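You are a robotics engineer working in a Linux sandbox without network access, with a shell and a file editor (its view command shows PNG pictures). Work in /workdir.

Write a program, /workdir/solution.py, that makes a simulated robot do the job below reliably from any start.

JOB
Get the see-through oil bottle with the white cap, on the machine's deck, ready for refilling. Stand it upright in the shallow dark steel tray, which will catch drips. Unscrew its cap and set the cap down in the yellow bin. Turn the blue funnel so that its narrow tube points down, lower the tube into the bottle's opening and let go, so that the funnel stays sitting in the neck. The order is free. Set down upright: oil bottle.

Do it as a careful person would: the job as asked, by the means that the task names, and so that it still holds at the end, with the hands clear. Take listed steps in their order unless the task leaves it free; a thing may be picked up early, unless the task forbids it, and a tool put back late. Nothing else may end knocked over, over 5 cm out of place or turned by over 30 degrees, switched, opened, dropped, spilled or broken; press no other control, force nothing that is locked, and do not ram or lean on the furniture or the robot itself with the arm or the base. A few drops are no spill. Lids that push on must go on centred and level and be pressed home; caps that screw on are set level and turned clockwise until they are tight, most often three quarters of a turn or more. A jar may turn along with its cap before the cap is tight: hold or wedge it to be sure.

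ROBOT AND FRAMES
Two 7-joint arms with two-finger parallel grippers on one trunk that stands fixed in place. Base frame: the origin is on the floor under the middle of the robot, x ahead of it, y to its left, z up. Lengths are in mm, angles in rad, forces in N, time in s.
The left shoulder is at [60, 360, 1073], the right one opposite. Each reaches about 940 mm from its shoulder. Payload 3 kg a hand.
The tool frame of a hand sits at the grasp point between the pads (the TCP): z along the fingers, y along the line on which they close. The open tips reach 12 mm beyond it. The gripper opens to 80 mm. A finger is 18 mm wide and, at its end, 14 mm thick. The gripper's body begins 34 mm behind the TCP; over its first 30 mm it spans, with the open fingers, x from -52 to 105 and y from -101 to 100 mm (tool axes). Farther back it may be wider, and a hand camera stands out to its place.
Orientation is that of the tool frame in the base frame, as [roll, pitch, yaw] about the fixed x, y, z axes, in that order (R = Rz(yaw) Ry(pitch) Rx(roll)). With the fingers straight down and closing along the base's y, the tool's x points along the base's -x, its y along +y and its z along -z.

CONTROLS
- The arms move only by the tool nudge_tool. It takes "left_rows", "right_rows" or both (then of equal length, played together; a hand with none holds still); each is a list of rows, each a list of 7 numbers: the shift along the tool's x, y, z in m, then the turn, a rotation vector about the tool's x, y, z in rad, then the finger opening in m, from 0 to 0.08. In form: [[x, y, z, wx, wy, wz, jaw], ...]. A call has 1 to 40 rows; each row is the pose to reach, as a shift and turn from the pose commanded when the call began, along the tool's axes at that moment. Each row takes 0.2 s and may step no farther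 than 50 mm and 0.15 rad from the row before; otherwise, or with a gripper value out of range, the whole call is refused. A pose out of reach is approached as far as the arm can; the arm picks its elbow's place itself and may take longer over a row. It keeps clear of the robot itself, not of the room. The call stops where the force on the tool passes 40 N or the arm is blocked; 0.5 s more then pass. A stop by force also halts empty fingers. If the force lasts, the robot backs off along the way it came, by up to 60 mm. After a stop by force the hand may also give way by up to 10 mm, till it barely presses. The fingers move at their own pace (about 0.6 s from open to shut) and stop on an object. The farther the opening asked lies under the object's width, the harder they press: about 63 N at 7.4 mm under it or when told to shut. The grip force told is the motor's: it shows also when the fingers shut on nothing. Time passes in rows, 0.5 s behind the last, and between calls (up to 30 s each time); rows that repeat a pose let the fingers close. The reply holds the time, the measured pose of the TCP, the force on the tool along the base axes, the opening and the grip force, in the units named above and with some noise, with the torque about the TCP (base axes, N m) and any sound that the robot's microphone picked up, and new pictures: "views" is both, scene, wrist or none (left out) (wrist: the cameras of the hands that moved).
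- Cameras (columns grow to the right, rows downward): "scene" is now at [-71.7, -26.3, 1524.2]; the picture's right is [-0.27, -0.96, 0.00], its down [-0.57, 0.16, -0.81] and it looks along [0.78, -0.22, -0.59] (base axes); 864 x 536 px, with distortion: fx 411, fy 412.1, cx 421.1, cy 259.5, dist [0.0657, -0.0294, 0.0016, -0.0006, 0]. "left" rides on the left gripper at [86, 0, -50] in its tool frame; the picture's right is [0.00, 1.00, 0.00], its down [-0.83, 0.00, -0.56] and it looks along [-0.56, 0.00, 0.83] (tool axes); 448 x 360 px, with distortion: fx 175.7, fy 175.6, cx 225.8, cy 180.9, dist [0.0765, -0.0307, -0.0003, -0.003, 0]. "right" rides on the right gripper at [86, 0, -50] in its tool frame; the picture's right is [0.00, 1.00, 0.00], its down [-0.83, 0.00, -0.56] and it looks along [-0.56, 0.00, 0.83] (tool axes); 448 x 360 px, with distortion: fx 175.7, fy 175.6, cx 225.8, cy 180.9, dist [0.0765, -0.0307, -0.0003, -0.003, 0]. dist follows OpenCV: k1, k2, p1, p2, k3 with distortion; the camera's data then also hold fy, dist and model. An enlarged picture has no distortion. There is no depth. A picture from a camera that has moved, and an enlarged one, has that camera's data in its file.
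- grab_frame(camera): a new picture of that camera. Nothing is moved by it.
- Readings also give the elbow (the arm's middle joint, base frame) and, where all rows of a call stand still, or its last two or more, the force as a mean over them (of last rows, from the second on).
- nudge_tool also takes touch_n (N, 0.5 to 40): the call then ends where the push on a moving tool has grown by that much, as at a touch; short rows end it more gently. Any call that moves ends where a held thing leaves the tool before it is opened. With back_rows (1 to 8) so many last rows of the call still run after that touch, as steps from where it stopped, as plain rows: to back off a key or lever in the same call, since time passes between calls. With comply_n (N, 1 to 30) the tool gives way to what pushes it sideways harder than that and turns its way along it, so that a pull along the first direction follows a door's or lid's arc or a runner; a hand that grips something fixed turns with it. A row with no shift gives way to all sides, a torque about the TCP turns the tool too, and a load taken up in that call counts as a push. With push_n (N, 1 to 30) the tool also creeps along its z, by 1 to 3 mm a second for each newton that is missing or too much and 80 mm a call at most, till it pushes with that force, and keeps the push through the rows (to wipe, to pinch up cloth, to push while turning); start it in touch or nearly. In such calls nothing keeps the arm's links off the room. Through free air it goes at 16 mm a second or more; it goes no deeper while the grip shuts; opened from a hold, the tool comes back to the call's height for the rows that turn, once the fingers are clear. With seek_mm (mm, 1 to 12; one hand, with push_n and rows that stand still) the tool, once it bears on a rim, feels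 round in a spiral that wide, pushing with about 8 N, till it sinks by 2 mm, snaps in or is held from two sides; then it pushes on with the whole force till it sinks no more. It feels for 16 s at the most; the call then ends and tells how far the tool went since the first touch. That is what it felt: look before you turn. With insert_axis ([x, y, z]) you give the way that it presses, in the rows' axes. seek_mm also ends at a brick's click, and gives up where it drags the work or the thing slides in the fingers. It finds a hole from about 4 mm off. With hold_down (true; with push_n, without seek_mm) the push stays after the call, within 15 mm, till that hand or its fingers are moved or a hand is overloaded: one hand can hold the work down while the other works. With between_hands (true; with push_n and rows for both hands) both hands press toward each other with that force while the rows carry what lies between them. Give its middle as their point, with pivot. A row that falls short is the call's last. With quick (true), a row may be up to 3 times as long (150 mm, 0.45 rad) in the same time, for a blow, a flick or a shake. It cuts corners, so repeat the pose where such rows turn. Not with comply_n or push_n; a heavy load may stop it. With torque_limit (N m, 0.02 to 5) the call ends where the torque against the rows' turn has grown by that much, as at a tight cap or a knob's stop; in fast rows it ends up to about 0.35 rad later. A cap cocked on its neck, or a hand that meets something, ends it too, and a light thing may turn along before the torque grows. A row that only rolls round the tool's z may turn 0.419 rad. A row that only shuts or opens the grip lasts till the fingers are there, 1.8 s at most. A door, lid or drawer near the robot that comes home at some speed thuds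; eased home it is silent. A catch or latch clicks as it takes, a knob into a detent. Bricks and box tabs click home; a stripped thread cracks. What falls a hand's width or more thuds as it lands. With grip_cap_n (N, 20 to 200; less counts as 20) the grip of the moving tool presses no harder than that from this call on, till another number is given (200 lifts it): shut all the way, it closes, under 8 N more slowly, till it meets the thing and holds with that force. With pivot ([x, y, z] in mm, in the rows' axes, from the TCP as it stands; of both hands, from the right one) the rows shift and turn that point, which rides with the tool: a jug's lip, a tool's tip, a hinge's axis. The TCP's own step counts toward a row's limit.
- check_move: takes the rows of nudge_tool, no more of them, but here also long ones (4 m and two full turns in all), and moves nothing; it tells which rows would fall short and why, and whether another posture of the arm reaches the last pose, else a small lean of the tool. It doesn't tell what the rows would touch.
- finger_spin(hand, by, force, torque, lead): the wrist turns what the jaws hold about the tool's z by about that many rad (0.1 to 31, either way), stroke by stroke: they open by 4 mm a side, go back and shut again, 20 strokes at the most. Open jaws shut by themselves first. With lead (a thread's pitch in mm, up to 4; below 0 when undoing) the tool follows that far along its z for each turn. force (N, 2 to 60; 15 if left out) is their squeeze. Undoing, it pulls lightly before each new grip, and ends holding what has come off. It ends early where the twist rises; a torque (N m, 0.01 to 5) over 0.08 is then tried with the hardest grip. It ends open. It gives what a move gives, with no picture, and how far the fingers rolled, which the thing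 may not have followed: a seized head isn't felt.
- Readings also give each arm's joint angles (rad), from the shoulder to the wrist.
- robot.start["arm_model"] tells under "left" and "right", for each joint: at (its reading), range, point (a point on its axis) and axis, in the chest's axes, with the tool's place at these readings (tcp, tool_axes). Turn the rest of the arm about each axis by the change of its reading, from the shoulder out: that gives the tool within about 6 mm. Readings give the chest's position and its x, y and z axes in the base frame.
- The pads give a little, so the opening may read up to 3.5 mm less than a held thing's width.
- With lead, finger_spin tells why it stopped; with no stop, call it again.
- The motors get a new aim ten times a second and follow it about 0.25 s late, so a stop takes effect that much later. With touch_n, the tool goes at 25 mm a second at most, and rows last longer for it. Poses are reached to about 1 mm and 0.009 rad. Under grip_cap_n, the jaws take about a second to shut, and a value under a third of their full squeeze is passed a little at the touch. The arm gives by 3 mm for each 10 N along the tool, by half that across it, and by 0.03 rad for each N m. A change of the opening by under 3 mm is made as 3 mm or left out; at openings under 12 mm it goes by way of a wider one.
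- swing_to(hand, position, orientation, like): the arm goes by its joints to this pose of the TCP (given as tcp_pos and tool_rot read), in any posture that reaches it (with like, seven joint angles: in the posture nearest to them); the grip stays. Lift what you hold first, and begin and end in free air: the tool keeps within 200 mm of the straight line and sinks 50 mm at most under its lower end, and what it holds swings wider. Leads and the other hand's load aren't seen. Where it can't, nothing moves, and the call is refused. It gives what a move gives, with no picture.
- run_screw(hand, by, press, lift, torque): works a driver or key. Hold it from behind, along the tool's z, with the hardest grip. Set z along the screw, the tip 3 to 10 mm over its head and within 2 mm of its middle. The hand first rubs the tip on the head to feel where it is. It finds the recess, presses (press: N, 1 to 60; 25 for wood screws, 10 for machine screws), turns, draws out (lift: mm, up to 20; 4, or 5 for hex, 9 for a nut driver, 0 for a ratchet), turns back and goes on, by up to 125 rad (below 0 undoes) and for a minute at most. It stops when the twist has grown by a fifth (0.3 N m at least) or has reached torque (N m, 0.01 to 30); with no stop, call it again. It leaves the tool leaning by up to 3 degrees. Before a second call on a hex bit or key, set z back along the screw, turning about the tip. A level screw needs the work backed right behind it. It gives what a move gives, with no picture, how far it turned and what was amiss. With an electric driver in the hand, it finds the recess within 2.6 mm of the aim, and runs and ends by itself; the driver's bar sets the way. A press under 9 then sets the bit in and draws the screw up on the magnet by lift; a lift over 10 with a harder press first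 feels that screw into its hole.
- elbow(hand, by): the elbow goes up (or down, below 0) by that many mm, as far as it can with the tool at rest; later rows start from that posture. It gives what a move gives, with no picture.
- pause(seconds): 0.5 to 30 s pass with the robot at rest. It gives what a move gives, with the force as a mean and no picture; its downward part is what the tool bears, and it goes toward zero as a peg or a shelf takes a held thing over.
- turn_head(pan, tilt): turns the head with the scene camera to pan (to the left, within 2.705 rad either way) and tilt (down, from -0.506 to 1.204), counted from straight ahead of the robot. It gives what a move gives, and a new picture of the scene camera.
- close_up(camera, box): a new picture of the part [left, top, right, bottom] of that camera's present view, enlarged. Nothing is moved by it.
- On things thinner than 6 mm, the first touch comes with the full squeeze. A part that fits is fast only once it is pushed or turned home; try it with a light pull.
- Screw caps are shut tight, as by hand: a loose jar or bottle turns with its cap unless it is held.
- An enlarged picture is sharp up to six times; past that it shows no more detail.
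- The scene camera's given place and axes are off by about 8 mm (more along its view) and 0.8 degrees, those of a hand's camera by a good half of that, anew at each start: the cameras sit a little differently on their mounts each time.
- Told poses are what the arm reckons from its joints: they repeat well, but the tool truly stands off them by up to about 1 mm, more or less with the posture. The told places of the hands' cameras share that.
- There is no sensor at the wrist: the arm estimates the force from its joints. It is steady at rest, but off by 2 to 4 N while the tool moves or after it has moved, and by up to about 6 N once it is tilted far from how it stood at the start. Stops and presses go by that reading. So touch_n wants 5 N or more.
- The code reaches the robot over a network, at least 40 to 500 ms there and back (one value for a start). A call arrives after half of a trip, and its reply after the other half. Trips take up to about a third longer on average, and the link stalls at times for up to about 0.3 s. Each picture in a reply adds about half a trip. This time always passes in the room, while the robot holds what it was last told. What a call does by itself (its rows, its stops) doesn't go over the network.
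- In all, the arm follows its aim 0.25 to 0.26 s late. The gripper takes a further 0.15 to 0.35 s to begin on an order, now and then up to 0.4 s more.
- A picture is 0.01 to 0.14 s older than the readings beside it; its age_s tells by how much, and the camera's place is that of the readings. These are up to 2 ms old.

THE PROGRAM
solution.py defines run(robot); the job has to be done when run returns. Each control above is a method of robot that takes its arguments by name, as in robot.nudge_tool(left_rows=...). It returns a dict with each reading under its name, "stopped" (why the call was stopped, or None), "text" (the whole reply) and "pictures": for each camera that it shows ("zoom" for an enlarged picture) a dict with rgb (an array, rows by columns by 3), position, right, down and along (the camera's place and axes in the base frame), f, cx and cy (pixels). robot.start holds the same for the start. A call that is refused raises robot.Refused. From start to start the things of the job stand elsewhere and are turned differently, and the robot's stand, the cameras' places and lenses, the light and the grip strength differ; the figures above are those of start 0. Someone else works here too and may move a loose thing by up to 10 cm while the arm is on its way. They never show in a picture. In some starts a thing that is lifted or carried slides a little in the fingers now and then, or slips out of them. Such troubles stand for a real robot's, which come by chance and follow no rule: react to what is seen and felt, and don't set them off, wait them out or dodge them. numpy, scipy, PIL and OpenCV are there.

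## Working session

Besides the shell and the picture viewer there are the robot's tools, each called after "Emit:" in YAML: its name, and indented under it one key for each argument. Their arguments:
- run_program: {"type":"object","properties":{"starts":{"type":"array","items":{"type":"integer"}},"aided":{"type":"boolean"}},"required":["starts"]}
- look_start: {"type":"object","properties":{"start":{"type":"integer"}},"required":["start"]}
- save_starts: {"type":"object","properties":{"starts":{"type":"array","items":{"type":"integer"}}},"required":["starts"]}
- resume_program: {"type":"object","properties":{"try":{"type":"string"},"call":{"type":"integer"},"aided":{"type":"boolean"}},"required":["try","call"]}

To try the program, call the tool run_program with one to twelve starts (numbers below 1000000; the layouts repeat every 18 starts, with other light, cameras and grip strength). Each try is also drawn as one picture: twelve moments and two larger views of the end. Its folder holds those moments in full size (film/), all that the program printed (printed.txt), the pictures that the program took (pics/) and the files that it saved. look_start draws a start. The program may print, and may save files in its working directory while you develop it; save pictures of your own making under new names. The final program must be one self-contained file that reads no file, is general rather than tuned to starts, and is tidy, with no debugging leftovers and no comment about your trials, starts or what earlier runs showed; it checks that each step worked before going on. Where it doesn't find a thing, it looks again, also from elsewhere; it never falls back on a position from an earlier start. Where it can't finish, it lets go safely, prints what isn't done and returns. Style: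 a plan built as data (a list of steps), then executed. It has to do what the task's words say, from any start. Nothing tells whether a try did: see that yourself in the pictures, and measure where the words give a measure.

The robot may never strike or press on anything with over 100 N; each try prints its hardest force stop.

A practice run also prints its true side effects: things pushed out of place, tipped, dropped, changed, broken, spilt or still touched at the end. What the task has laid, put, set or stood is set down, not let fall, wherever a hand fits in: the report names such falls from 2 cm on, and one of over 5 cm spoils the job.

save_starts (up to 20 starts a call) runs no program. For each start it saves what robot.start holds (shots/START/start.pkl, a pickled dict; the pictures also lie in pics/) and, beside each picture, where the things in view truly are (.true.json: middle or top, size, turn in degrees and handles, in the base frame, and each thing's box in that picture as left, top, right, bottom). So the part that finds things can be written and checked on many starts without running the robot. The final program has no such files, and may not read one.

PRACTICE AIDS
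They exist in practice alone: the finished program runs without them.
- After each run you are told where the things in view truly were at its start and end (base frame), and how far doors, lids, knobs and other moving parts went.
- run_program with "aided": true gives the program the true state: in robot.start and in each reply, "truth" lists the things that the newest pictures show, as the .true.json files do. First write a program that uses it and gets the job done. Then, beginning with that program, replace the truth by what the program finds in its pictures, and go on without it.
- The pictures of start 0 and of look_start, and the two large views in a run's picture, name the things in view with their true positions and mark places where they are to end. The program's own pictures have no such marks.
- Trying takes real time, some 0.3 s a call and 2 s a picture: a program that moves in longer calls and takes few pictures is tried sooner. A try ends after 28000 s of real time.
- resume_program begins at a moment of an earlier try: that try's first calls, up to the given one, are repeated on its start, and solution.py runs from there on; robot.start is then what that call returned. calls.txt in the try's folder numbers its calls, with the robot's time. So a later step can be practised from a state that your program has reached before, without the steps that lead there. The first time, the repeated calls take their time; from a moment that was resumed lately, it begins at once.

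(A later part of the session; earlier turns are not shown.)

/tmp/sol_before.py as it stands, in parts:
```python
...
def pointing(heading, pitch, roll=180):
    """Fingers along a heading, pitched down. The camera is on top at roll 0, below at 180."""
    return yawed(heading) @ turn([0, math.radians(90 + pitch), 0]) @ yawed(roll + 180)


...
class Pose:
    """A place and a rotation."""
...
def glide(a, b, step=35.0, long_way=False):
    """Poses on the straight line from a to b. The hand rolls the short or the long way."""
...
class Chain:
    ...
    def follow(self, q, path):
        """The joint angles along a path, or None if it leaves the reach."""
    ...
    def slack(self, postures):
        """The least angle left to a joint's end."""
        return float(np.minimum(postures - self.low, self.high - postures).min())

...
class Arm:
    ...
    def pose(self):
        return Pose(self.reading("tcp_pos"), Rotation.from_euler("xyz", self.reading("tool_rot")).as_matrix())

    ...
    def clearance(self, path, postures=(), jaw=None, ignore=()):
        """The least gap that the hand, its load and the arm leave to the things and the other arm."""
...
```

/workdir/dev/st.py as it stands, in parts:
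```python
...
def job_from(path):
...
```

```bash
cd /workdir; ls runs/033_start256; cat runs/033_start256/printed.txt | tail -20; tail -60 runs/033_start256/log.txt; cat dev/st.py; cat src/z_log.py
```

```text
calls.txt
film
film.png
log.txt
pics
printed.txt
s000.pkl
s013.pkl
s043.pkl
s084.pkl
s087.pkl
s093.pkl
s102.pkl
s126.pkl
s145.pkl
s147.pkl
s149.pkl
s151.pkl
s153.pkl
s155.pkl
s157.pkl
s159.pkl
s161.pkl
s163.pkl
solution.py
v003_right.pkl
v006_right_zoom.pkl
v011_left_zoom.pkl
v015_right.pkl
v017_right.pkl
v019_left.pkl
v022_right.pkl
v024_right.pkl
v027_right.pkl
v032_right.pkl
v033_left.pkl
v035_right.pkl
v036_left.pkl
v042_right.pkl
v045_left.pkl
v048_left.pkl
v050_right.pkl
v083_left.pkl
v089_right.pkl
v091_right.pkl
v093_left.pkl
v095_right.pkl
v102_right.pkl
v104_right.pkl
v106_right.pkl
v109_right.pkl
v115_right.pkl
v117_left.pkl
v118_right.pkl
v121_left.pkl
v122_right.pkl
v127_left.pkl
v130_left.pkl
v131_right.pkl
v133_left.pkl
v134_right.pkl
v144_left.pkl
v145_right.pkl
While trying to set the cap down in the bin: DOUBT.
While trying to clear the hands: the right hand finds no clear way.
While trying to clear the hands: the right hand finds no clear way.
While trying to clear the hands: the right hand finds no clear way.
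While trying to clear the hands: the right hand finds no clear way.
While trying to clear the hands: the right hand finds no clear way.
Not done: clear the hands.
126 r t290.3 n3 [690.8 -247.3 1116.6] F[0.9 -0.3 1.4] w44.0/0.1 q[-1.13 1.02 1.33 1.78 -2.46 -0.34 -2.07]
cpu 6.6
== seat the funnel in the neck
   127 see funnel x1 ok q0.85/0.00 n1 [ 785.7 -119.  1150.5] tilt 121.4 yaw 149 err [ 1.5 -0.6 -0.7] dtilt 0.4
128 l t293.9 n12 [722.8 147.8 1209.4] F[0.1 -2.3 -2.9] w2.4/60.7 q[-0.24 0.17 0.55 1.71 0.26 0.79 -2.22]
      * funnel [759.0, 122.0, 1158.0] 90.0 180
129 r t305.9 n7 [681.2 -18.1 1132.1] F[-0.6 0.3 2.6] w44.0/0.0 q[-0.69 1.25 1.4 1.65 -2.36 -0.16 -2.07]
   131 see bottle x2 ok q0.90/0.31 n11 [757.5 109.2 863.7] tilt 0.1 yaw 20 err [-0.5  0.1 -0.3] dtilt 0.1
   131 see funnel x2 ok q0.89/0.00 n1 [ 757.5  109.8 1221.2] tilt 178.9 yaw 89 err [-0.9 -1.2  1.8] dtilt -0.1
132 l t308.8 n2 [722.4 146.7 1191.8] F[0.2 -1.4 -1.7] w2.4/61.2 q[-0.25 0.17 0.55 1.76 0.3 0.73 -2.25]
      * funnel [758.0, 120.0, 1141.0] 90.0 179
   134 see bottle x2 ok q0.87/0.27 n11 [757.5 109.2 863.7] tilt 0.1 yaw 20 err [-0.5  0.1 -0.3] dtilt 0.1
   134 see funnel x2 ok q0.83/0.00 n1 [ 757.9  109.8 1204.7] tilt 179.9 yaw 90 err [-0.3 -0.1  1.2] dtilt 0.9
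135 l t315.3 n21 [722.2 145.8 1121.0] F[0.5 -0.6 -1.2] w2.4/60.9 q[-0.24 0.22 0.56 1.88 0.31 0.55 -2.3] >> stopped in row 21 (left hand): the force on the tool changed by as much as was asked; the commanded pose now lies on the row's line, as far along as the tool got
      * funnel [759.0, 119.0, 1071.0] 91.0 179
136 l t316.3 n1 [722.1 145.8 1121.8] F[0.5 -1.0 -2.5] w2.4/61.3 q[-0.24 0.22 0.55 1.88 0.31 0.56 -2.3]
137 l t317.8 n4 [722.2 145.9 1120.4] F[-0.2 -0.5 -0.4] w2.4/61.2 q[-0.24 0.22 0.56 1.89 0.32 0.55 -2.31] >> stopped in row 4 (left hand): the force on the tool changed by as much as was asked; the commanded pose now lies on the row's line, as far along as the tool got
138 l t319.5 n4 [722.2 146.0 1120.0] F[1.0 -0.2 -3.0] w12.4/0.2 q[-0.24 0.22 0.55 1.88 0.31 0.56 -2.29]
139 l t321.2 n4 [722.2 146.0 1120.0] F[1.0 -0.3 -3.0] w23.6/0.0 q[-0.24 0.22 0.55 1.88 0.31 0.56 -2.29]
140 l t323.1 n4 [722.2 146.0 1120.0] F[0.9 -0.3 -3.1] w35.6/0.0 q[-0.24 0.22 0.55 1.88 0.31 0.56 -2.29]
141 l t325.1 n4 [722.2 146.0 1120.0] F[1.0 -0.3 -3.0] w47.6/0.1 q[-0.24 0.22 0.55 1.88 0.31 0.56 -2.29]
142 l t326.8 n4 [722.2 146.0 1120.0] F[0.9 -0.3 -3.0] w59.6/0.1 q[-0.24 0.22 0.55 1.88 0.31 0.56 -2.29]
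143 l t329.1 n8 [694.2 174.2 1177.9] F[0.7 -1.2 -3.7] w59.6/0.0 q[-0.3 0.06 0.55 1.92 0.44 0.69 -2.37]
   145 see funnel x2 ok q0.76/0.00 n5 [ 756.   111.5 1134.6] tilt 178.5 yaw 86 err [-0.3  1.2  2. ] dtilt 0.5
cpu 12.5
== clear the hands
146 r t331.9 n4 [681.3 -18.6 1131.9] F[0.4 0.5 2.2] w58.0/0.1 q[-0.69 1.25 1.4 1.65 -2.36 -0.16 -2.07]
147 l t333.8 n4 [694.1 174.1 1177.7] F[1.0 -1.5 -3.3] w73.6/0.0 q[-0.3 0.05 0.55 1.92 0.44 0.68 -2.38]
TROUBLE the right hand finds no clear way
148 r t337.2 n4 [681.3 -18.6 1131.9] F[0.3 0.5 2.2] w72.0/0.1 q[-0.69 1.25 1.4 1.65 -2.36 -0.16 -2.07]
149 l t339.1 n4 [694.1 174.1 1177.7] F[1.0 -1.5 -3.3] w79.6/0.1 q[-0.3 0.05 0.55 1.92 0.44 0.68 -2.38]
cpu 2.8
== clear the hands
150 r t342.2 n4 [681.3 -18.6 1131.9] F[0.4 0.5 2.2] w80.0/0.1 q[-0.69 1.25 1.4 1.65 -2.36 -0.16 -2.07]
151 l t343.7 n4 [694.1 174.1 1177.7] F[1.1 -1.5 -3.2] w79.6/0.1 q[-0.3 0.05 0.55 1.92 0.44 0.68 -2.38]
TROUBLE the right hand finds no clear way
152 r t346.7 n4 [681.3 -18.6 1131.9] F[0.4 0.5 2.3] w80.0/0.1 q[-0.69 1.25 1.4 1.65 -2.36 -0.16 -2.07]
153 l t348.2 n4 [694.1 174.1 1177.7] F[1.2 -1.5 -3.3] w79.6/0.0 q[-0.3 0.05 0.55 1.92 0.44 0.68 -2.38]
cpu 2.9
== clear the hands
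154 r t351.2 n4 [681.3 -18.6 1131.9] F[0.5 0.6 2.3] w80.0/0.1 q[-0.69 1.25 1.4 1.65 -2.36 -0.16 -2.07]
155 l t352.7 n4 [694.1 174.1 1177.7] F[1.0 -1.5 -3.3] w79.6/0.1 q[-0.3 0.05 0.55 1.92 0.44 0.68 -2.38]
TROUBLE the right hand finds no clear way
156 r t355.6 n4 [681.3 -18.6 1131.9] F[0.5 0.6 2.3] w80.0/0.0 q[-0.69 1.25 1.4 1.65 -2.36 -0.16 -2.07]
157 l t357.2 n4 [694.1 174.1 1177.7] F[1.1 -1.6 -3.3] w79.6/0.1 q[-0.3 0.05 0.55 1.92 0.44 0.68 -2.38]
cpu 2.9
== clear the hands
158 r t360.2 n4 [681.3 -18.5 1131.9] F[0.5 0.6 2.2] w80.0/0.0 q[-0.69 1.25 1.4 1.65 -2.36 -0.16 -2.07]
159 l t361.7 n4 [694.1 174.1 1177.7] F[1.1 -1.5 -3.2] w79.6/0.1 q[-0.3 0.05 0.55 1.92 0.44 0.68 -2.38]
TROUBLE the right hand finds no clear way
160 r t364.8 n4 [681.3 -18.5 1131.9] F[0.3 0.6 2.2] w80.0/0.0 q[-0.69 1.25 1.4 1.65 -2.36 -0.16 -2.07]
161 l t366.3 n4 [694.1 174.1 1177.7] F[1.1 -1.6 -3.2] w79.6/0.0 q[-0.3 0.05 0.55 1.92 0.44 0.68 -2.38]
cpu 3.1
== clear the hands
162 r t369.4 n4 [681.3 -18.5 1131.9] F[0.4 0.7 2.2] w80.0/0.1 q[-0.69 1.25 1.4 1.65 -2.36 -0.16 -2.07]
163 l t370.9 n4 [694.1 174.1 1177.7] F[1.0 -1.5 -3.2] w79.6/0.2 q[-0.3 0.05 0.55 1.92 0.44 0.68 -2.38]
TROUBLE the right hand finds no clear way
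164 r t374.2 n4 [681.3 -18.6 1131.9] F[0.4 0.6 2.2] w80.0/0.0 q[-0.69 1.25 1.4 1.65 -2.36 -0.16 -2.07]
165 l t375.7 n4 [694.1 174.1 1177.7] F[1.1 -1.7 -3.2] w79.6/0.0 q[-0.3 0.05 0.55 1.92 0.44 0.68 -2.38]
cpu 3.4
"""load a state dump into a Job with a fake robot"""
import pickle, sys, numpy as np
sys.path.insert(0,'/workdir')
import solution as S
from solution import *
class Fake:
    class Refused(Exception): pass
    def __init__(s,start): s.start=start
def job_from(path):
    d=pickle.load(open(path,'rb'))
    import os
    d0=pickle.load(open(os.path.join(os.path.dirname(path),'s000.pkl'),'rb'))
    job=S.Job(Fake(d0['readings']))
    job.link.readings.update(d['readings'])
    job.things.update({k:Pose(*v) for k,v in d['things'].items()})
    job.capped=d['capped']
    for a in (job.left,job.right):
        e=d['arms'][a.side]; a.mount=Pose(*e['mount']); a.load=e['load']; a.inhand=e['inhand'] and Pose(*e['inhand']); a.jaw=e['jaw']; a.aim=a.pose
    job.uncalibrated=[]
    return job
import glob, os, cv2
exec(open('/workdir/dev/off.py').read().split("def true_pose")[1].split("def hand_blinds")[0].join(["def true_pose",""]))
NAMES={'bottle':'lube oil bottle','cap':'lube oil bottle cap','funnel':'funnel','tray':'purge tray','bin':'yellow regrind bin'}
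def pic_of(run,n):
    """picture of call n with the run's calibrated mount"""
    f=glob.glob(f'/workdir/runs/{run}/v{n:03d}_*.pkl')[0]; d=pickle.load(open(f,'rb')); h='left' if '_left' in os.path.basename(f) else 'right'; l=d['last']
    st=pickle.load(open(sorted(glob.glob(f'/workdir/runs/{run}/s[0-9]*.pkl'))[-1],'rb'))
    tool=Pose(l[h+'_tcp_pos'],Rotation.from_euler('xyz',l[h+'_tool_rot']).as_matrix())
    p=Picture(d['pic'],tool@Pose(*st['arms'][h]['mount']),[tool(b) for b in (*fingers(l[h+'_gripper_width'],1.5),PALM+[3,0,1])])
    p.T={t['name']:t for t in l.get('truth',[])}; p.f_=f; p.tool=tool
    return p
def truth(p,name): return true_pose(name,{'T':p.T,'f':p.f_})


import pickle as _pickle, time as _time
np.set_printoptions(precision=1,suppress=True,linewidth=200)
_NAMES={'bottle':'lube oil bottle','cap':'lube oil bottle cap','funnel':'funnel','tray':'purge tray','bin':'yellow regrind bin'}
_f=[None]
def note(*a):
    if _f[0] is None: _f[0]=open('log.txt','w')
    print(*a,file=_f[0],flush=True)
_call=Link.call
def _logged(s,control,**a):
    rep=_call(s,control,**a)
    s.n=getattr(s,'n',0)+1
    l=s.readings
    if control=='nudge_tool':
        h='left' if 'left_rows' in a else 'right'
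        extra=[x for x in rep['text'].split('\n') if not x.startswith(('left_','right_','clock','chest','head pan','left joints allow','right joints allow'))]
        note(f"{s.n} {h[0]} t{l['clock']} n{len(a[h+'_rows'])} {l[h+'_tcp_pos']} F{l[h+'_contact_force']} w{l[h+'_gripper_width']}/{l[h+'_grasp_force']} q{np.round(l[h+'_joint angles'],2).tolist()}".replace(', ',' '),*( ['>>',*[e[:200] for e in extra]] if extra else []))
    seen=s.__dict__.setdefault('seen',{})
    for t in rep.get('truth') or []:
        if 'tilt' in t:
            o=seen.get(t['name'])
            if o is None or np.linalg.norm(np.subtract(o['centre'],t['centre']))>2.5 or abs(o['tilt']-t['tilt'])>2:
                note('      *',t['name'],t['centre'],t['yaw'],t['tilt'])
            seen[t['name']]=t
    if control in('grab_frame','close_up'):
        last={k:v for k,v in l.items() if k not in('pictures','arm_model','text')}
        _pickle.dump({'pic':list(rep['pictures'].values())[0],'last':last},open(f"v{s.n:03d}_{a['camera']}{'_zoom'*(control=='close_up')}.pkl",'wb'))
    return rep
Link.call=_logged
_accept=Sight.accept
def _acc(s,pictures,name,fits):
    ok=_accept(s,pictures,name,fits); fits=sorted(fits,key=lambda f:-f[0]); t=s.link.seen.get(_NAMES.get(name)); err=''
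    if fits:
        q,p=fits[0]; p=s.things[name] if ok else p
        second=max([a for a,b in fits if b.distance(p)>15],default=0); tilt=math.degrees(math.acos(np.clip(p.z[2],-1,1)))
        if t:
            c=p({'bottle':[0,0,99],'funnel':[10,0,62.5],'cap':[0,0,0],'tray':[0,0,20],'bin':[0,0,50]}[name])
            err=f"err {c-t['centre']} dtilt {tilt-t['tilt']:.1f}"+(' BAD' if ok and np.linalg.norm(c-t['centre'])>6 else '')
        note(f"   {s.link.n} see {name} x{len(pictures)} {'ok' if ok else 'NO'} q{q:.2f}/{second:.2f} n{len(fits)} {p.p} tilt {tilt:.1f} yaw {heading_of(p.x):.0f} {err}")
    return ok
Sight.accept=_acc
_cal=Sight.calibrate
_bf=best_fit
def best_fit(*a):
    r=_bf(*a); note('   cal',round(r[0],2),r[1].p); return r
def _dump(job):
    _pickle.dump(dict(things={k:(v.p,v.R) for k,v in job.things.items()},capped=job.capped,arms={a.side:dict(mount=(a.mount.p,a.mount.R),load=a.load,inhand=a.inhand and (a.inhand.p,a.inhand.R),jaw=a.jaw) for a in (job.left,job.right)},readings={k:v for k,v in job.link.readings.items() if k!='truth'}),open(f"s{getattr(job.link,'n',0):03d}.pkl",'wb'))
_attempt=attempt
def attempt(job,step,count):
    _dump(job); t=_time.process_time(); _attempt(job,step,count); note('cpu',round(_time.process_time()-t,1))
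_sb=Job.step_back
def _sb2(job):
    _dump(job); _sb(job)
Job.step_back=_sb2

import os as _os
def _queue():
    try:
        lines=open('/workdir/dev/queue.txt').read().split('\n'); open('/workdir/dev/queue.txt','w').write('\n'.join(lines[1:])); return lines[0].split()
    except OSError as e: return []
_prov=[]
_play=Arm.play
def _play2(s,path,touch=None,firm=False):
    if _prov and s.load==_prov[0] and s.side[0]==_prov[1] and len(path)>=9 and not touch and not firm:
        name,_,x,y,h,tilt,yaw=_prov; _prov.clear(); x,y,h,tilt,yaw=map(float,(x,y,h,tilt,yaw))
        m=s.things['machine'].p[0]
        for sg,(dx,dy) in product((1,-1),((0,0),(0,-40),(0,40),(-40,0),(40,0),(0,-80),(0,80),(-60,-60),(60,60),(-80,0),(-80,60),(0,140))):
            R=turn(yawed(yaw)@[0,math.radians(sg*tilt),0])@s.pose.R; pts=s.inhand(skin(name))@R.T
            if s.try_go(Pose(np.array([m+x+dx,y+dy,DECK+h])-[*pts.mean(0)[:2],pts[:,2].min()],R)): break
        else: note('NO PROVOKE'); raise Trouble('x')
        note('PROVOKED DROP')
        s.link.call('nudge_tool',**{s.side+'_rows':[[0]*6+[(s.width+12)/1000]]*4+[[0,0,-0.02,0,0,0,0.06],[0,0,-0.04,0,0,0,0.06]]}); return _play(s,[s.pose]*4)
    return _play(s,path,touch,firm)
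Arm.play=_play2
_run=run
def run(robot):
    _prov.extend(_queue()); note('provoke',_prov); _run(robot)

_shifts={}
def _wrap(fn,names):
    def f(job):
        for n in names:
            if n in _shifts:
                if _shifts[n][2]==99:
                    _shifts.pop(n); job.sight.doubted.update(('machine','tray','bin','bottle','funnel')); raise Trouble('DOUBT')
                dx,dy,yaw=_shifts.pop(n); t=job.things[n]; job.things[n]=Pose(t.p+[dx,dy,0],yawed(yaw)@t.R); note('SHIFTED',n,dx,dy,yaw)
        return fn(job)
    return f
for _k,_n in ((1,('bottle','tray')),(3,('bin',)),(4,('funnel',))):
    PLAN[_k]=PLAN[_k]._replace(do=_wrap(PLAN[_k].do,_n))
def run(robot):
    q=_queue(); note('provoke',q)
    if q and q[0]=='shift':
        for k in range(1,len(q),4): _shifts[q[k]]=tuple(map(float,q[k+1:k+4]))
    else: _prov.extend(q)
    _run(robot)
```

```bash
cd /workdir; cat src/a_head.py src/b_geo.py
```

```text
"""Get the oil bottle ready for refilling.

The right hand stands the bottle in the tray, unscrews the cap while the left hand holds
the bottle, and sets the cap down in the bin. It then takes the funnel by its tube, turns
it over and passes it to the left hand, which lowers it into the neck by its rim.

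Lengths are in mm. Headings, pitches and rolls are in degrees, all other angles in rad.
"""
import math
from collections import Counter, namedtuple
from contextlib import suppress
from itertools import product

import cv2
import numpy as np
from scipy.spatial import cKDTree
from scipy.spatial.transform import Rotation

UP = np.array([0.0, 0.0, 1.0])

# The machine. Its frame lies on the deck, under the middle of the yellow housing's front.
DECK = 860.0
HOUSING_WIDTH, HOUSING_LOW, HOUSING_HIGH = 682.0, 169.0, 642.0
HOUSING_X, RISER_X, DECK_EDGE_X = -13.0, 37.0, -333.0

# Round things as (radius, height) outlines; open boxes as length, width and height.
BOTTLE = np.array([(36, 0), (36, 112), (14.5, 168), (17, 178), (17, 201)], float)
FUNNEL = np.array([(57.5, 0), (8.5, 70), (6, 125)], float)
CAP = np.array([(17, -8), (17, 8)], float)
OUTLINES = {"bottle": BOTTLE, "funnel": FUNNEL, "cap": CAP}
RESTING_TILTS = {"bottle": [(0, 8)], "funnel": [(0, 12), (100, 126)], "cap": [(0, 180)]}
BOXES = {"tray": (200.0, 300.0, 40.0), "bin": (200.0, 160.0, 100.0)}
BOX_FLOOR = 4.0
CAP_HEIGHT = 193.0      # of the cap's middle over the bottle's foot
TOP_GRIP = 198.0        # where the fingers take the cap on the bottle
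NECK_HEIGHT = 198.0
FUNNEL_SEAT = 68.0      # from the funnel's mouth to where its cone bears on the neck
CONE = math.radians(35)
EMPTY_WIDTH = 1.0       # shut fingers that read less than this hold nothing


class Trouble(Exception):
    """A step cannot go on as planned."""


# ---------------------------------------------------------------- geometry

def unit(v):
    return np.asarray(v, float) / np.linalg.norm(v)


def turn(vector):
    """The rotation matrix of a rotation vector."""
    x, y, z = vector
    angle = math.sqrt(x * x + y * y + z * z) + 1e-12
    K = np.array([[0, -z, y], [z, 0, -x], [-y, x, 0]]) / angle
    return np.eye(3) + math.sin(angle) * K + (1 - math.cos(angle)) * K @ K


def turn_vector(R):
    return Rotation.from_matrix(R).as_rotvec()


def yawed(degrees):
    return turn(UP * math.radians(degrees))


def axes(z, x):
    """The rotation with this z axis, and its x axis as near to x as can be."""
    z = unit(z)
    x = unit(x - z * (z @ x))
    return np.column_stack([x, np.cross(z, x), z])


def pointing(heading, pitch, roll=180):
    """Fingers along a heading, pitched down. The camera is on top at roll 0, below at 180."""
    return yawed(heading) @ turn([0, math.radians(90 + pitch), 0]) @ yawed(roll + 180)


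def heading_of(v):
    return math.degrees(math.atan2(v[1], v[0]))


class Pose:
    """A place and a rotation."""

    def __init__(self, p, R=np.eye(3)):
        self.p, self.R = np.array(p, float), np.array(R, float)
        self.x, self.y, self.z = self.R.T

    def __call__(self, points):
        return np.asarray(points) @ self.R.T + self.p

    def __matmul__(self, other):
        return Pose(self(other.p), self.R @ other.R)

    def inverse(self):
        return Pose(-self.R.T @ self.p, self.R.T)

    def shifted(self, shift):
        return Pose(self.p + shift, self.R)

    def raised(self, height):
        return self.shifted(height * UP)

    def backed(self, distance):
        return self.shifted(-distance * self.z)

    def distance(self, other):
        return float(np.linalg.norm(self.p - other.p))

    def angle(self, other):
        return float(np.linalg.norm(turn_vector(self.R.T @ other.R)))


def glide(a, b, step=35.0, long_way=False):
    """Poses on the straight line from a to b. The hand rolls the short or the long way."""
    axis = np.cross(a.z, b.z)
    swing = axis * math.atan2(np.linalg.norm(axis), a.z @ b.z) / (np.linalg.norm(axis) + 1e-12)
    roll = heading_of((turn(swing) @ a.R).T @ b.x)
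    if long_way:
        roll -= math.copysign(360, roll)
    angle = math.hypot(np.linalg.norm(swing), math.radians(roll))
    count = max(1, math.ceil(a.distance(b) / step), math.ceil(angle / 0.12))
    return [Pose(a.p + t * (b.p - a.p), turn(t * swing) @ a.R @ yawed(t * roll))
            for t in np.arange(1, count + 1) / count]


def through(poses, step=35.0):
    return [pose for a, b in zip(poses, poses[1:]) for pose in glide(a, b, step)]


def block(*spans, pitch=12.0):
    """Points on the faces of a box, given its x, y and z spans."""
    ticks = [np.linspace(a, b, math.ceil(abs(b - a) / pitch) + 1) for a, b in spans]
    points = np.array(list(product(*ticks)))
    return points[np.isclose(points[:, :, None], spans).any(axis=(1, 2))]


def rings(outline, count=16):
    """Points on the circles of a round thing."""
    angles = np.arange(count) * 2 * math.pi / count
    return np.array([(r * math.cos(a), r * math.sin(a), h) for r, h in outline for a in angles])


def skin(name):
    """Points all over a round thing."""
    radius, height = OUTLINES[name].T
    levels = np.union1d(height, np.arange(height[0], height[-1], 18))
    return rings(zip(np.interp(levels, height, radius), levels))


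GRIPPER_BODY = np.vstack([
    block((-20, 20), (-90, 90), (-100, -34)),
    block((-16, 16), (-101, 101), (-104, -35)),
    block((-31, 31), (-31, 31), (-100, -85)),
    block((-25, 25), (-97, 97), (-143, -105)),
    block((-52, -30), (-16, 16), (-82, -47)),
    Pose([94, 0, -63], turn([0, -0.594, 0]))(block((-13, 13), (-13, 13), (-13, 13))),
    np.linspace([90, 0, -60], [25, 0, -97], 8)])
FINGER = np.vstack([block((-9, 9), (0, 14), (-7, 12)), block((-10, 10), (10, 26), (-34, -20))])


def hand_points(jaw):
    """Points on the hand, in the tool frame."""
    finger = FINGER + [0, jaw / 2, 0]
    return np.vstack([GRIPPER_BODY, finger, finger * [1, -1, 1]])


def upright(pose):
    return pose.z[2] > 0.98


def in_neck(bottle):
    """The pose of the funnel when it sits in the bottle's neck."""
    return Pose(bottle.raised(NECK_HEIGHT + FUNNEL_SEAT).p, np.diag([1, -1, -1]))


def outside_box(name, points):
    """How far points in a box's frame lie outside its walls (below 0: inside)."""
    length, width, _ = BOXES[name]
    return np.maximum(abs(points[..., 0]) - length / 2, abs(points[..., 1]) - width / 2)


def gaps(name, pose, points):
    """About how far each point is from a thing."""
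    local = pose.inverse()(points)
    x, y, z = local.T
    if name == "machine":
        deck = np.maximum(z, DECK_EDGE_X - x)
        return np.minimum.reduce([deck, RISER_X - x, np.maximum(HOUSING_X - x, HOUSING_LOW - z)])
    if name in BOXES:
        across, above = abs(outside_box(name, local)) - 4, z - BOXES[name][2]
    else:
        radius, height = OUTLINES[name].T
        across = 0.85 * (np.hypot(x, y) - np.interp(z, height, radius))
        above = np.maximum(z - height[-1], height[0] - z)
    corner = np.hypot(np.maximum(across, 0), np.maximum(above, 0))
    return corner + np.minimum(np.maximum(across, above), 0)
```

```bash
cd /workdir; cat src/d1_engine.py src/d2_sight.py
```

```text
# ---------------------------------------------------------------- pictures

YELLOW, BLUE, WHITE = np.array([(0.4, 0.4, -0.8), (-0.9, -0.1, 1.0), (-0.1, 0.0, 0.8)])
TINTS = {"machine": YELLOW, "bin": YELLOW, "funnel": BLUE, "cap": WHITE, "fingers": -YELLOW}
CAMERA_PLAY = 1.8       # how far a camera may stand off its known place


def lathe(*outlines):
    return [rings(outline, 40) for outline in outlines]


def rounded(length, width, height):
    """Points round a level rectangle with rounded corners."""
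    circle = rings([(8, height)], 20) @ yawed(9)
    return circle + np.sign(circle) * [length / 2 - 8, width / 2 - 8, 0]


def fingers(jaw, margin=0.0):
    """The convex parts of both fingers in the tool frame, grown by a margin."""
    parts = []
    for corners, side in product(FINGER_PIECES, (1, -1)):
        corners = corners + margin * np.sign(corners - corners.mean(0)) + [jaw / 2, 0]
        parts.append(np.array([(x, side * y, z) for x in (-6.4 - margin, 11 + margin) for y, z in corners]))
    return parts


# What the things look like: convex parts, each given by its corners.
FINGER_PIECES = np.array([[(-0.7, 7.6), (12.8, 7.6), (-0.7, -6.9), (12.8, -6.9)],
                          [(6.4, -6.9), (13.9, -6.9), (15.9, -25), (23.8, -23)],
                          [(10, -25), (23.8, -23), (9.3, -40), (24, -40)]])
PALM = block((-15, 12), (-90, 90), (-50, -34), pitch=30)
OPEN_BOTTLE = lathe([(32, 0), (36.3, 4), (36.3, 106), (35.7, 118), (31, 130), (13.4, 170)],
                    [(14, 160), (14, NECK_HEIGHT)], [(17, 180.7), (17, 182.3)])
TAB = np.array([(x, side * y, z) for x, y in ((55, 13), (72, 11), (77.5, 6)) for side in (1, -1) for z in (0, 2)])
LOOKS = {
    "machine": [np.array(list(product([0], (-HOUSING_WIDTH / 2, HOUSING_WIDTH / 2), (HOUSING_LOW, HOUSING_HIGH))))],
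    "tray": [rounded(198, 297, 38)],
    "bin": [np.vstack([rounded(197, 159, 0), rounded(201, 163, 90)]),
            np.vstack([rounded(206, 166, 95), rounded(206, 166, 100)])],
    "funnel": lathe([(57, 0), (57.8, 6.5), (8, 73.4)], [(8.6, 66), (6, 125)]),
    "cap": lathe(CAP),
    "bottle": OPEN_BOTTLE + lathe(CAP + [0.2, CAP_HEIGHT + 0.6]),
}
TOPPLED = {"bottle": (36, 90), "funnel": (53, 113), "cap": (17, 90)}    # the origin's height, and the tilt


def contrast(name, inner, outer):
    """How well two colours fit the inside and outside of a thing's outline, from 0 to 1."""
    change = (inner - outer) / (30 + (inner + outer).mean(-1, keepdims=True) / 2)
    if name in TINTS:
        return np.tanh(np.maximum(change @ TINTS[name], 0) / 0.25)
    stressed = 4 * change - 3 * change.mean(-1, keepdims=True)    # hue counts for more than brightness
    return np.tanh(np.linalg.norm(stressed, axis=-1) / 0.45)


class Picture:
    """A picture and its camera's pose. Blinds are convex things that block the view."""

    def __init__(self, raw, camera, blinds=()):
        self.camera = camera
        self.f = np.array([raw["f"], raw.get("fy", raw["f"])])
        self.centre = np.array([raw["cx"], raw["cy"]]) - 0.5
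        self.dist = raw.get("dist", np.zeros(5))
        self.rgb = cv2.GaussianBlur(raw["rgb"].astype(np.float32), (0, 0), 0.8)
        self.size = np.array(self.rgb.shape[1::-1])
        self.clear = np.zeros(self.rgb.shape[:2], np.float32)
        self.clear[3:-3, 3:-3] = 1
        for corners in blinds:
            cv2.fillConvexPoly(self.clear, cv2.convexHull(self.pixels(corners).round().astype(np.int32)), 0)

    def rays(self, points):
        local = (points - self.camera.p) @ self.camera.R
        return local[..., :2] / np.maximum(local[..., 2:], 5)

    def pixels(self, points):
        rays = self.rays(points)
        k1, k2, p1, p2, k3 = self.dist
        near = np.clip(rays, -1.4, 1.4)
        square = np.minimum((near ** 2).sum(-1, keepdims=True), 2.6)
        bend = square * (k1 + square * (k2 + square * k3)) + 2 * (near * [p2, p1]).sum(-1, keepdims=True)
        return self.centre + self.f * (rays + near * bend + square * [p2, p1])

    def scale(self, point):
        """Pixels to the millimetre at a point."""
        return self.f[0] / max(40.0, (point - self.camera.p) @ self.camera.z)

    @staticmethod
    def sample(image, pixels):
        grid = np.atleast_3d(pixels.T).T.astype(np.float32) if pixels.ndim < 3 else pixels.astype(np.float32)
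        values = cv2.remap(image, grid.reshape(-1, pixels.shape[-2], 2), None, cv2.INTER_LINEAR,
                           borderMode=cv2.BORDER_REPLICATE)
        return values.reshape(pixels.shape[:-1] + image.shape[2:])

    def shows(self, points):
        """The share of the points that are in view."""
        return float(self.sample(self.clear, self.pixels(points)).mean())

    def outline(self, parts, pose, spacing=4.0):
        """Points on a thing's outline, in its own frame, and their outward normals in the picture."""
        hulls, points, normals = [], [], []
        for part in parts:
            flat = self.rays(pose(part)) * self.f
            order = cv2.convexHull(flat.astype(np.float32), returnPoints=False)[:, 0]
            corners, sides = part[order], np.roll(flat[order], -1, 0) - flat[order]
            lengths = np.linalg.norm(sides, axis=1) + 1e-9
            outward = sides[:, ::-1] * [1, -1] / lengths[:, None]
            hulls.append((outward, (outward * flat[order]).sum(1)))
            ends = np.cumsum(np.minimum(lengths, 600))
            marks = np.arange(0.5, ends[-1], spacing)
            k = np.searchsorted(ends, marks)
            share = ((ends[k] - marks) / np.minimum(lengths[k], 600))[:, None]
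            points.append(corners[k] * share + np.roll(corners, -1, 0)[k] * (1 - share))
            normals.append(outward[k])
        points, normals = np.vstack(points), np.vstack(normals)
        beyond = self.rays(pose(points)) * self.f + 0.5 * normals
        free = np.all([(beyond @ outward.T > offsets).any(1) for outward, offsets in hulls], axis=0)
        return points[free], normals[free]

    def match(self, name, pixels, normals, span):
        """The contrast across an outline at each of its points, and which of them are in view."""
        along = normals[..., ::-1] * [1, -1]
        inner, outer, before, after = (self.sample(self.rgb, pixels + span * way)
                                       for way in (-normals, normals, -along, along))
        askew = np.linalg.norm(before - after, axis=-1) / (np.linalg.norm(inner - outer, axis=-1) + 1e-3)
        seen = self.sample(self.clear, pixels)
        return contrast(name, inner, outer) * np.clip(1.5 * (1 - askew), 0, 1) * seen, seen

    def edges(self, name, pixels, normals, reach):
        """How far out along each normal the best edge lies, and how strong it is."""
        offsets = np.linspace(-reach, reach, 2 * math.ceil(reach) + 1)
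        line = pixels[:, None] + offsets[:, None] * normals[:, None]
        strength, _ = self.match(name, line, normals[:, None], 1.2)
        rise = np.arctanh(np.minimum(strength, 0.9999999))
        best = (rise * np.exp(-0.7 * (offsets / reach) ** 2)).argmax(1)
        rows, inside = np.arange(len(best)), np.clip(best, 1, len(offsets) - 2)
        before, peak, after = (rise[rows, inside + k] for k in (-1, 0, 1))
        fine = np.clip((after - before) / np.maximum(2 * (2 * peak - before - after), 1e-6), -1, 1)
        return offsets[inside] + fine * (offsets[1] - offsets[0]), strength[rows, best] * (best == inside)


def nudged(pose, change):
    return Pose(pose.p + change[:3], turn(change[3:]) @ pose.R)


def fit(pictures, name, parts, guess, freedom, doubt):
    """Lay a thing's outline on the edges in the pictures; give the share that fits, and the pose.

    freedom holds the spread allowed to each shift and turn; doubt is how far off the guess may be.
    As cameras never quite agree, each may also shift a little, and its picture slide by a pixel or so.
    """
    freedom, state = np.array(freedom, float), np.zeros(6 + 5 * len(pictures))
    play = CAMERA_PLAY if len(pictures) > 1 else 0.0
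    for narrowing in (1, 1, 0.6, 0.35, 0.2, 0.1, 0, 0):
        columns, in_view = [], 0
        for k, picture in enumerate(pictures):
            shift, slide = np.split(np.arange(6, 11) + 5 * k, [3])
            pose = nudged(guess, state[:6] * freedom).shifted(state[shift] * play)
            points, normals = picture.outline(parts, pose)
            if len(points) < 3:
                continue
            pixels, scale = picture.pixels(pose(points)), picture.scale(pose(points).mean(0))
            reach = max(3.0, 2 * scale, narrowing * doubt * scale)
            offsets, strength = picture.edges(name, pixels + state[slide], normals, reach)
            moves = [picture.pixels(nudged(pose, 0.001 * change)(points)) - pixels for change in np.eye(6)]
            slopes = (np.array(moves) * normals).sum(-1).T * 1000
            J = np.zeros((len(points), len(state)))
            J[:, :6], J[:, shift], J[:, slide] = slopes * freedom, slopes[:, :3] * play, normals
            columns.append((J, offsets, strength, np.full(len(points), reach)))
            in_view += picture.sample(picture.clear, pixels).sum()
        if in_view < 8:
            return 0.0, pose
        J, errors, weights, reaches = map(np.concatenate, zip(*columns))
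        step = np.zeros(len(state))
        for _ in range(5):
            trust = weights / (1 + (3 * (errors - J @ step) / reaches) ** 2) ** 2 / 4
            step = np.linalg.solve(J.T @ (trust[:, None] * J) + np.eye(len(state)), J.T @ (trust * errors) - state)
        state = state + step
    fitting = np.minimum(1, weights / 0.4) * (abs(errors - J @ step) < reaches / 2)
    pose = nudged(guess, state[:6] * freedom)
    shown = max(picture.shows(pose(np.vstack(parts))) for picture in pictures)
    return float(fitting.sum() / (in_view + 3)) * min(1, 3 * shown), pose


def best_fit(pictures, name, parts, guesses, freedom, doubt):
    return max((fit(pictures, name, parts, guess, freedom, doubt) for guess in guesses), key=lambda found: found[0])


def with_tab(pictures, funnel):
    """The funnel's pose, turned so that its x axis points to the tab if that is in view."""
    best = 0.5, funnel
    for picture, yaw in product(pictures, range(0, 360, 3)):
        pose = funnel @ Pose([0, 0, 0], yawed(yaw))
        points, normals = picture.outline([TAB, LOOKS["funnel"][0]], pose, 2.0)
        on_tab = points[:, 0] > 62
        if on_tab.sum() > 3:
            span = max(1.2, 3 * picture.scale(pose.p))
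            strength, _ = picture.match("funnel", picture.pixels(pose(points[on_tab])), normals[on_tab], span)
            best = max(best, (strength.sum() / (on_tab.sum() + 3), pose), key=lambda entry: entry[0])
    return best[1]


def scan(picture, name, parts, rests, low, high, step):
    """The likeliest poses of a thing between two corners of the deck, given how it may rest."""
    tile = np.array(list(product(np.arange(-4, 5) * step, np.arange(-4, 5) * step, [0])))
    counts = np.ceil((np.subtract(high, low)) / (9 * step)).astype(int)
    middles = [(a + b) / 2 + (np.arange(n) - (n - 1) / 2) * 9 * step for a, b, n in zip(low, high, counts)]
    corners, found = np.vstack(parts), []
    for x, y in product(*middles):
        best = (0.0, None)
        for rest in rests:
            pose = rest.shifted([x, y, 0])
            if not picture.shows(pose(corners)):
                continue
            points, normals = picture.outline(parts, pose, 7.0)
            if len(points) > 5:
                span = max(1.2, 0.7 * step * picture.scale(pose(points).mean(0)))
                strength, seen = picture.match(name, picture.pixels(pose(points) + tile[:, None]), normals, span)
                scores = strength.sum(1) / (seen.sum(1) + 0.3 * (1 - seen).sum(1) + 3)
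                if scores.max() > best[0]:
                    best = scores.max(), pose.shifted(tile[scores.argmax()])
        if best[1]:
            found.append(best)
    return [pose for _, pose in sorted(found, key=lambda entry: -entry[0])]


LOOSE = [10] * 3 + [0.15] * 3    # the freedom of a thing that does not rest on the deck


def resting_poses(name, toppled=False):
    """The ways in which a thing may rest on the deck."""
    if toppled:
        height, tilt = TOPPLED[name]
        lying = turn([0, math.radians(tilt), 0])
        return [Pose([0, 0, DECK + height], yawed(yaw) @ lying) for yaw in range(0, 360, 12)]
    yaws = range(0, 180, 6) if name in BOXES else [0]
    return [Pose([0, 0, DECK + (CAP[1, 1] if name == "cap" else 0)], yawed(yaw)) for yaw in yaws]


def singly(pictures):
    return [[picture] for picture in pictures if len(pictures) > 1]


class Sight:
    """Finds things with the hand cameras and keeps their poses up to date."""

    LIKELY, SURE = 0.6, 0.8     # shares of an outline that must fit

    def __init__(self, link, things):
        self.link, self.things = link, things
        self.looks = dict(LOOKS)
        self.doubted = set()    # things that may not be where they were last
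        self.sharpest = {}      # for each thing, its best sighting since it last moved: the sharpness and the pose

    def knows(self, name):
        return name in self.things and name not in self.doubted

    def picture(self, arm):
        raw = self.link.call("grab_frame", camera=arm.side)["pictures"][arm.side]
        blinds = [*fingers(arm.width, 1.5), PALM + [3, 0, 1]]
        if arm.load == "cap":
            blinds.append(arm.inhand(rings(CAP * 1.2)))
        return Picture(raw, arm.pose @ arm.mount, [arm.pose(part) for part in blinds])

    def calibrate(self, arm):
        """Find how the camera sits on the hand, from the shut fingers in front of the housing."""
        arm.grip(0)
        pixels = Picture(self.link.robot.start["pictures"][arm.side], arm.mount).pixels(np.vstack(fingers(0)[:4]))
        box = [*(pixels.min(0) - 20), *(pixels.max(0) + [20, 0])]
        raw = self.link.call("close_up", camera=arm.side, box=[int(edge) for edge in box])["pictures"]["zoom"]
        arm.grip(80)
        parts = [arm.mount.inverse()(part) for part in (*fingers(0), PALM)]
        guesses = [Pose([x, y, 0]) for x, y in product((-5, 0, 5), repeat=2)]
        share, pose = best_fit([Picture(raw, Pose([0, 0, 0]))], "fingers", parts, guesses, [4] * 3 + [0.006] * 3, 5)
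        if share > self.LIKELY:
            arm.mount = arm.mount @ pose.inverse()
        return share > self.LIKELY

    def settled(self, name, pose):
        """The pose of an upright thing, put on the deck or on the floor of the box that it is in."""
        boxed = name in OUTLINES and any(outside_box(box, self.things[box].inverse()(pose.p)) < 0
                                         for box in BOXES if box in self.things)
        return pose.raised(resting_poses(name)[0].p[2] + BOX_FLOOR * boxed - pose.p[2])

    def refine(self, pictures, name, guess, doubt=12):
        """Fit a thing that rests on the deck."""
        if name == "machine":
            freedom = [30, 30, 0, 0, 0, 0]
        elif upright(guess):
            guess, freedom = self.settled(name, guess), [20, 20, 0.7, 0, 0, 0.2 * (name in BOXES)]
        else:
            freedom = [20, 20, 10, 0.2, 0.2, 0.3]
        return fit(pictures, name, self.looks[name], guess, freedom, doubt / 2 if name == "cap" else doubt)

    def search(self, pictures, name, low, high, toppled=False):
        """Fits of a thing between two corners of the deck."""
        rests, step = resting_poses(name, toppled), 4 if name == "cap" else 8
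        return [self.refine(pictures, name, guess) for picture in pictures
                for guess in scan(picture, name, self.looks[name], rests, low, high, step)[:5]]

    def accept(self, pictures, name, fits):
        """Take the best fit as the thing's pose, if it is good enough."""
        share, pose = max(fits, key=lambda found: found[0], default=(0, None))
        if share <= self.LIKELY:
            return False
        if name == "funnel" and pose.p[2] < DECK + 70:
            pose = with_tab(pictures, pose)
        sharpness = min(share, 1) ** 3 * max(picture.scale(pose.p) for picture in pictures)
        former, kept = self.sharpest.get(name, (0, None))
        if not (kept is self.things.get(name) and former > 2 * sharpness and pose.distance(kept) < 6 and upright(pose)):
            self.things[name], self.sharpest[name] = pose, (sharpness, pose)
        self.doubted.discard(name)
        return True

    def find(self, pictures, name):
        """Look for a thing where it was last, and then all over the deck."""
        if name in self.things and self.check(pictures, name):
            return True
        corners = [(850, -480), (1150, -180)]
        if name != "machine":
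            corners = self.things["machine"]([(DECK_EDGE_X, -380, 0), (RISER_X, 700, 0)])[:, :2]
        fits = self.search(pictures, name, *corners)
        if name == "funnel" and "bottle" in self.things:
            fits.append(fit(pictures, name, self.looks[name], in_neck(self.things["bottle"]), LOOSE, 10))
        if name in TOPPLED and not any(share > self.SURE for share, _ in fits):
            fits += [(0.87 * share, pose) for share, pose in self.search(pictures, name, *corners, toppled=True)]
        return self.accept(pictures, name, fits)

    def check(self, pictures, name):
        """Look for a thing where it was last, and near there: in all pictures at once, else in one of them."""
        pose = self.things[name]
        share, found = max((self.refine(pictures, name, pose, doubt) for doubt in (4, 12)), key=lambda found: found[0])
        fits = [(share + 0.15 * (found.distance(pose) < 8), found)]
        if share < self.SURE:
            fits += self.search(pictures, name, pose.p[:2] - 130, pose.p[:2] + 130, not upright(pose))
        self.doubted.add(name)
        return self.accept(pictures, name, fits) or any(self.check(one, name) for one in singly(pictures))

    def find_in(self, pictures, name, box):
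        """Look for a thing within a box."""
        middle, back = self.things[box].p[:2], self.things[box].inverse()
        for toppled in (False, True):
            fits = self.search(pictures, name, middle - 105, middle + 105, toppled)
            if self.accept(pictures, name, [found for found in fits if outside_box(box, back(found[1].p)) < -10]):
                return True
        return False

    def track(self, pictures, name, tool):
        """Look for a thing that is off the deck and may have swung about a tool's pads."""
        inhand, fits = tool.inverse() @ self.things[name], []
        for swing in (0, 0.15, -0.15, 0.35, -0.35):
            guess = tool @ Pose([0, 0, 0], turn([0, swing, 0])) @ inhand
            fits.append(fit(pictures, name, self.looks[name], guess, LOOSE, 10))
            if fits[-1][0] > self.SURE:
                break
        return self.accept(pictures, name, fits) or any(self.track(one, name, tool) for one in singly(pictures))
```

```bash
cd /workdir; cat > dev/t256.py <<'E'
import sys; sys.path.insert(0,'/workdir/dev')
from st import *
np.set_printoptions(precision=2,suppress=True,linewidth=200)
job=job_from('runs/033_start256/s147.pkl')
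r=job.right
print(r.pose.p,r.pose.R, r.chain.low, r.chain.high, r.joints)
print('clear',r.clearance([r.pose]))
goal=Pose([560,-400,1250],pointing(0,80))
for lw in (False,True):
    path=glide(r.pose,goal,35,lw)
    q=r.joints
    for k,p in enumerate(path):
        o=r.chain.follow(q,[p])
        if not o: print('fail at',k,len(path)); break
        q=o[0]; print(k,q,round(r.chain.slack([q]),2),round(r.clearance([p],[q])))
E
python3 -B dev/t256.py; grep -n "^[0-9]* r" runs/033_start256/log.txt | awk '{print $1,$2,$3,$4,$5,$6,$7, $(NF-6),$(NF-5),$(NF-4),$(NF-3),$(NF-2),$(NF-1),$NF}' | tail -40
```

```text
[ 681.3  -18.6 1131.9] [[ 0.05  0.87  0.49]
 [ 0.1  -0.5   0.86]
 [ 0.99  0.01 -0.11]] [-2.86 -1.73 -2.86  0.47 -2.86 -0.58 -3.65] [2.86 1.73 2.86 3.04 2.86 3.12 2.08] [-0.69  1.25  1.4   1.65 -2.36 -0.16 -2.07]
clear 70.26488140292281
0 [-0.73  1.11  1.35  1.68 -2.34 -0.21 -2.06] 0.37 85
1 [-0.75  0.96  1.29  1.69 -2.34 -0.27 -2.05] 0.31 99
2 [-0.76  0.83  1.23  1.69 -2.35 -0.34 -2.04] 0.24 115
3 [-0.76  0.71  1.17  1.68 -2.38 -0.41 -2.03] 0.17 130
4 [-0.75  0.62  1.12  1.66 -2.42 -0.48 -2.02] 0.1 146
5 [-0.74  0.54  1.07  1.64 -2.48 -0.55 -2.01] 0.03 161
fail at 6 22
0 [-0.72  1.17  1.36  1.69 -2.26 -0.18 -1.98] 0.39 79
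1 [-0.74  1.07  1.32  1.72 -2.17 -0.22 -1.89] 0.36 87
2 [-0.75  0.96  1.26  1.75 -2.08 -0.27 -1.79] 0.31 96
3 [-0.75  0.84  1.18  1.77 -1.99 -0.34 -1.66] 0.24 105
4 [-0.72  0.72  1.09  1.77 -1.95 -0.41 -1.51] 0.16 113
5 [-0.68  0.61  0.99  1.77 -1.94 -0.48 -1.32] 0.09 122
6 [-0.63  0.53  0.9   1.75 -1.96 -0.54 -1.13] 0.04 131
fail at 7 36
108:74 r t167.8 n4 [755.5 107.6 1063.5] q[0.01 0.85 0.78 1.31 -0.04 0.54 -0.79]
109:75 r t170.5 n10 [754.7 107.7 1064.6] q[0.8 0.67 -0.26 1.42 -0.3 0.34 0.62]
110:76 r t172.5 n4 [754.3 108.4 1063.6] q[0.8 0.67 -0.26 1.42 -0.3 0.35 0.62]
111:77 r t175.2 n10 [754.8 107.4 1064.6] q[0.01 0.85 0.78 1.31 -0.03 0.54 -0.79]
112:78 r t176.5 n3 [754.6 107.2 1070.8] q[0.01 0.84 0.78 1.31 -0.03 0.55 -0.79]
114:79 r t178.6 n7 [754.5 107.1 1091.9] q[0.02 0.82 0.78 1.28 -0.02 0.59 -0.78]
116:80 r t179.7 n2 [743.7 100.3 1129.2] q[-0.04 0.76 0.83 1.32 -0.04 0.63 -0.74]
126:86 r t194.8 n15 [754.1 -400.1 1230.2] q[-1.03 0.59 1.11 1.36 0.24 1.25 -1.34]
131:88 r t199.1 n12 [690.5 -399.8 1250.4] q[-0.69 0.27 0.76 1.35 -0.19 1.52 0.05]
134:90 r t202.0 n8 [688.6 -130.9 1251.5] q[-0.2 0.48 0.83 1.1 -0.38 1.63 0.52]
143:94 r t221.4 n12 [887.1 -387.9 1028.6] q[-0.37 0.96 0.58 0.89 -0.25 1.11 0.88]
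146:96 r t223.0 n2 [901.3 -382.1 998.1] q[-0.31 1.08 0.56 0.75 -0.26 1.13 0.87]
148:97 r t228.3 n23 [901.0 -383.0 908.6] q[-0.34 1.15 0.57 0.87 -0.31 0.96 0.87]
150:98 r t230.0 n4 [901.1 -383.0 908.8] q[-0.34 1.15 0.57 0.87 -0.31 0.96 0.87]
152:99 r t232.5 n9 [886.8 -387.7 1029.2] q[-0.37 0.96 0.59 0.9 -0.26 1.11 0.88]
153:100 r t238.2 n24 [860.4 -386.7 1002.0] q[-0.34 0.84 0.6 1.2 -1.02 1.1 -1.29]
154:101 r t239.5 n3 [857.6 -386.8 998.9] q[-0.31 0.84 0.59 1.21 -1.09 1.14 -1.57]
160:103 r t245.7 n18 [690.3 -10.8 1029.1] q[-0.07 0.44 0.54 1.89 -1.22 0.18 1.07]
162:105 r t248.0 n3 [756.4 -75.0 1028.9] q[-0.11 0.52 0.49 1.78 -1.15 0.24 1.02]
164:107 r t251.2 n4 [779.0 -66.9 989.4] q[-0.06 0.65 0.46 1.66 -1.26 0.24 1.09]
165:108 r t253.7 n9 [807.1 -59.0 961.7] q[-0.02 0.78 0.44 1.52 -1.25 0.25 1.04]
167:110 r t256.3 n4 [807.5 -59.2 961.6] q[-0.03 0.78 0.44 1.52 -1.25 0.24 1.04]
168:111 r t257.4 n2 [807.8 -59.6 971.0] q[-0.04 0.77 0.45 1.53 -1.23 0.25 1.02]
170:112 r t259.9 n5 [807.8 -59.6 1016.5] q[-0.09 0.7 0.53 1.54 -1.12 0.3 0.91]
172:113 r t267.0 n25 [751.9 -162.5 1085.6] q[-0.72 0.81 0.97 1.68 -1.94 -0.25 -1.41]
174:114 r t269.5 n9 [736.2 -195.6 1100.7] q[-0.89 1.06 1.23 1.59 -2.45 -0.32 -2.05]
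183:124 r t286.7 n4 [736.0 -196.9 1100.6] q[-0.9 1.06 1.24 1.6 -2.45 -0.31 -2.06]
185:125 r t289.0 n4 [736.0 -196.9 1100.6] q[-0.9 1.06 1.24 1.6 -2.45 -0.31 -2.06]
186:126 r t290.3 n3 [690.8 -247.3 1116.6] q[-1.13 1.02 1.33 1.78 -2.46 -0.34 -2.07]
192:129 r t305.9 n7 [681.2 -18.1 1132.1] q[-0.69 1.25 1.4 1.65 -2.36 -0.16 -2.07]
212:146 r t331.9 n4 [681.3 -18.6 1131.9] q[-0.69 1.25 1.4 1.65 -2.36 -0.16 -2.07]
215:148 r t337.2 n4 [681.3 -18.6 1131.9] q[-0.69 1.25 1.4 1.65 -2.36 -0.16 -2.07]
219:150 r t342.2 n4 [681.3 -18.6 1131.9] q[-0.69 1.25 1.4 1.65 -2.36 -0.16 -2.07]
222:152 r t346.7 n4 [681.3 -18.6 1131.9] q[-0.69 1.25 1.4 1.65 -2.36 -0.16 -2.07]
226:154 r t351.2 n4 [681.3 -18.6 1131.9] q[-0.69 1.25 1.4 1.65 -2.36 -0.16 -2.07]
229:156 r t355.6 n4 [681.3 -18.6 1131.9] q[-0.69 1.25 1.4 1.65 -2.36 -0.16 -2.07]
233:158 r t360.2 n4 [681.3 -18.5 1131.9] q[-0.69 1.25 1.4 1.65 -2.36 -0.16 -2.07]
236:160 r t364.8 n4 [681.3 -18.5 1131.9] q[-0.69 1.25 1.4 1.65 -2.36 -0.16 -2.07]
240:162 r t369.4 n4 [681.3 -18.5 1131.9] q[-0.69 1.25 1.4 1.65 -2.36 -0.16 -2.07]
243:164 r t374.2 n4 [681.3 -18.6 1131.9] q[-0.69 1.25 1.4 1.65 -2.36 -0.16 -2.07]
```

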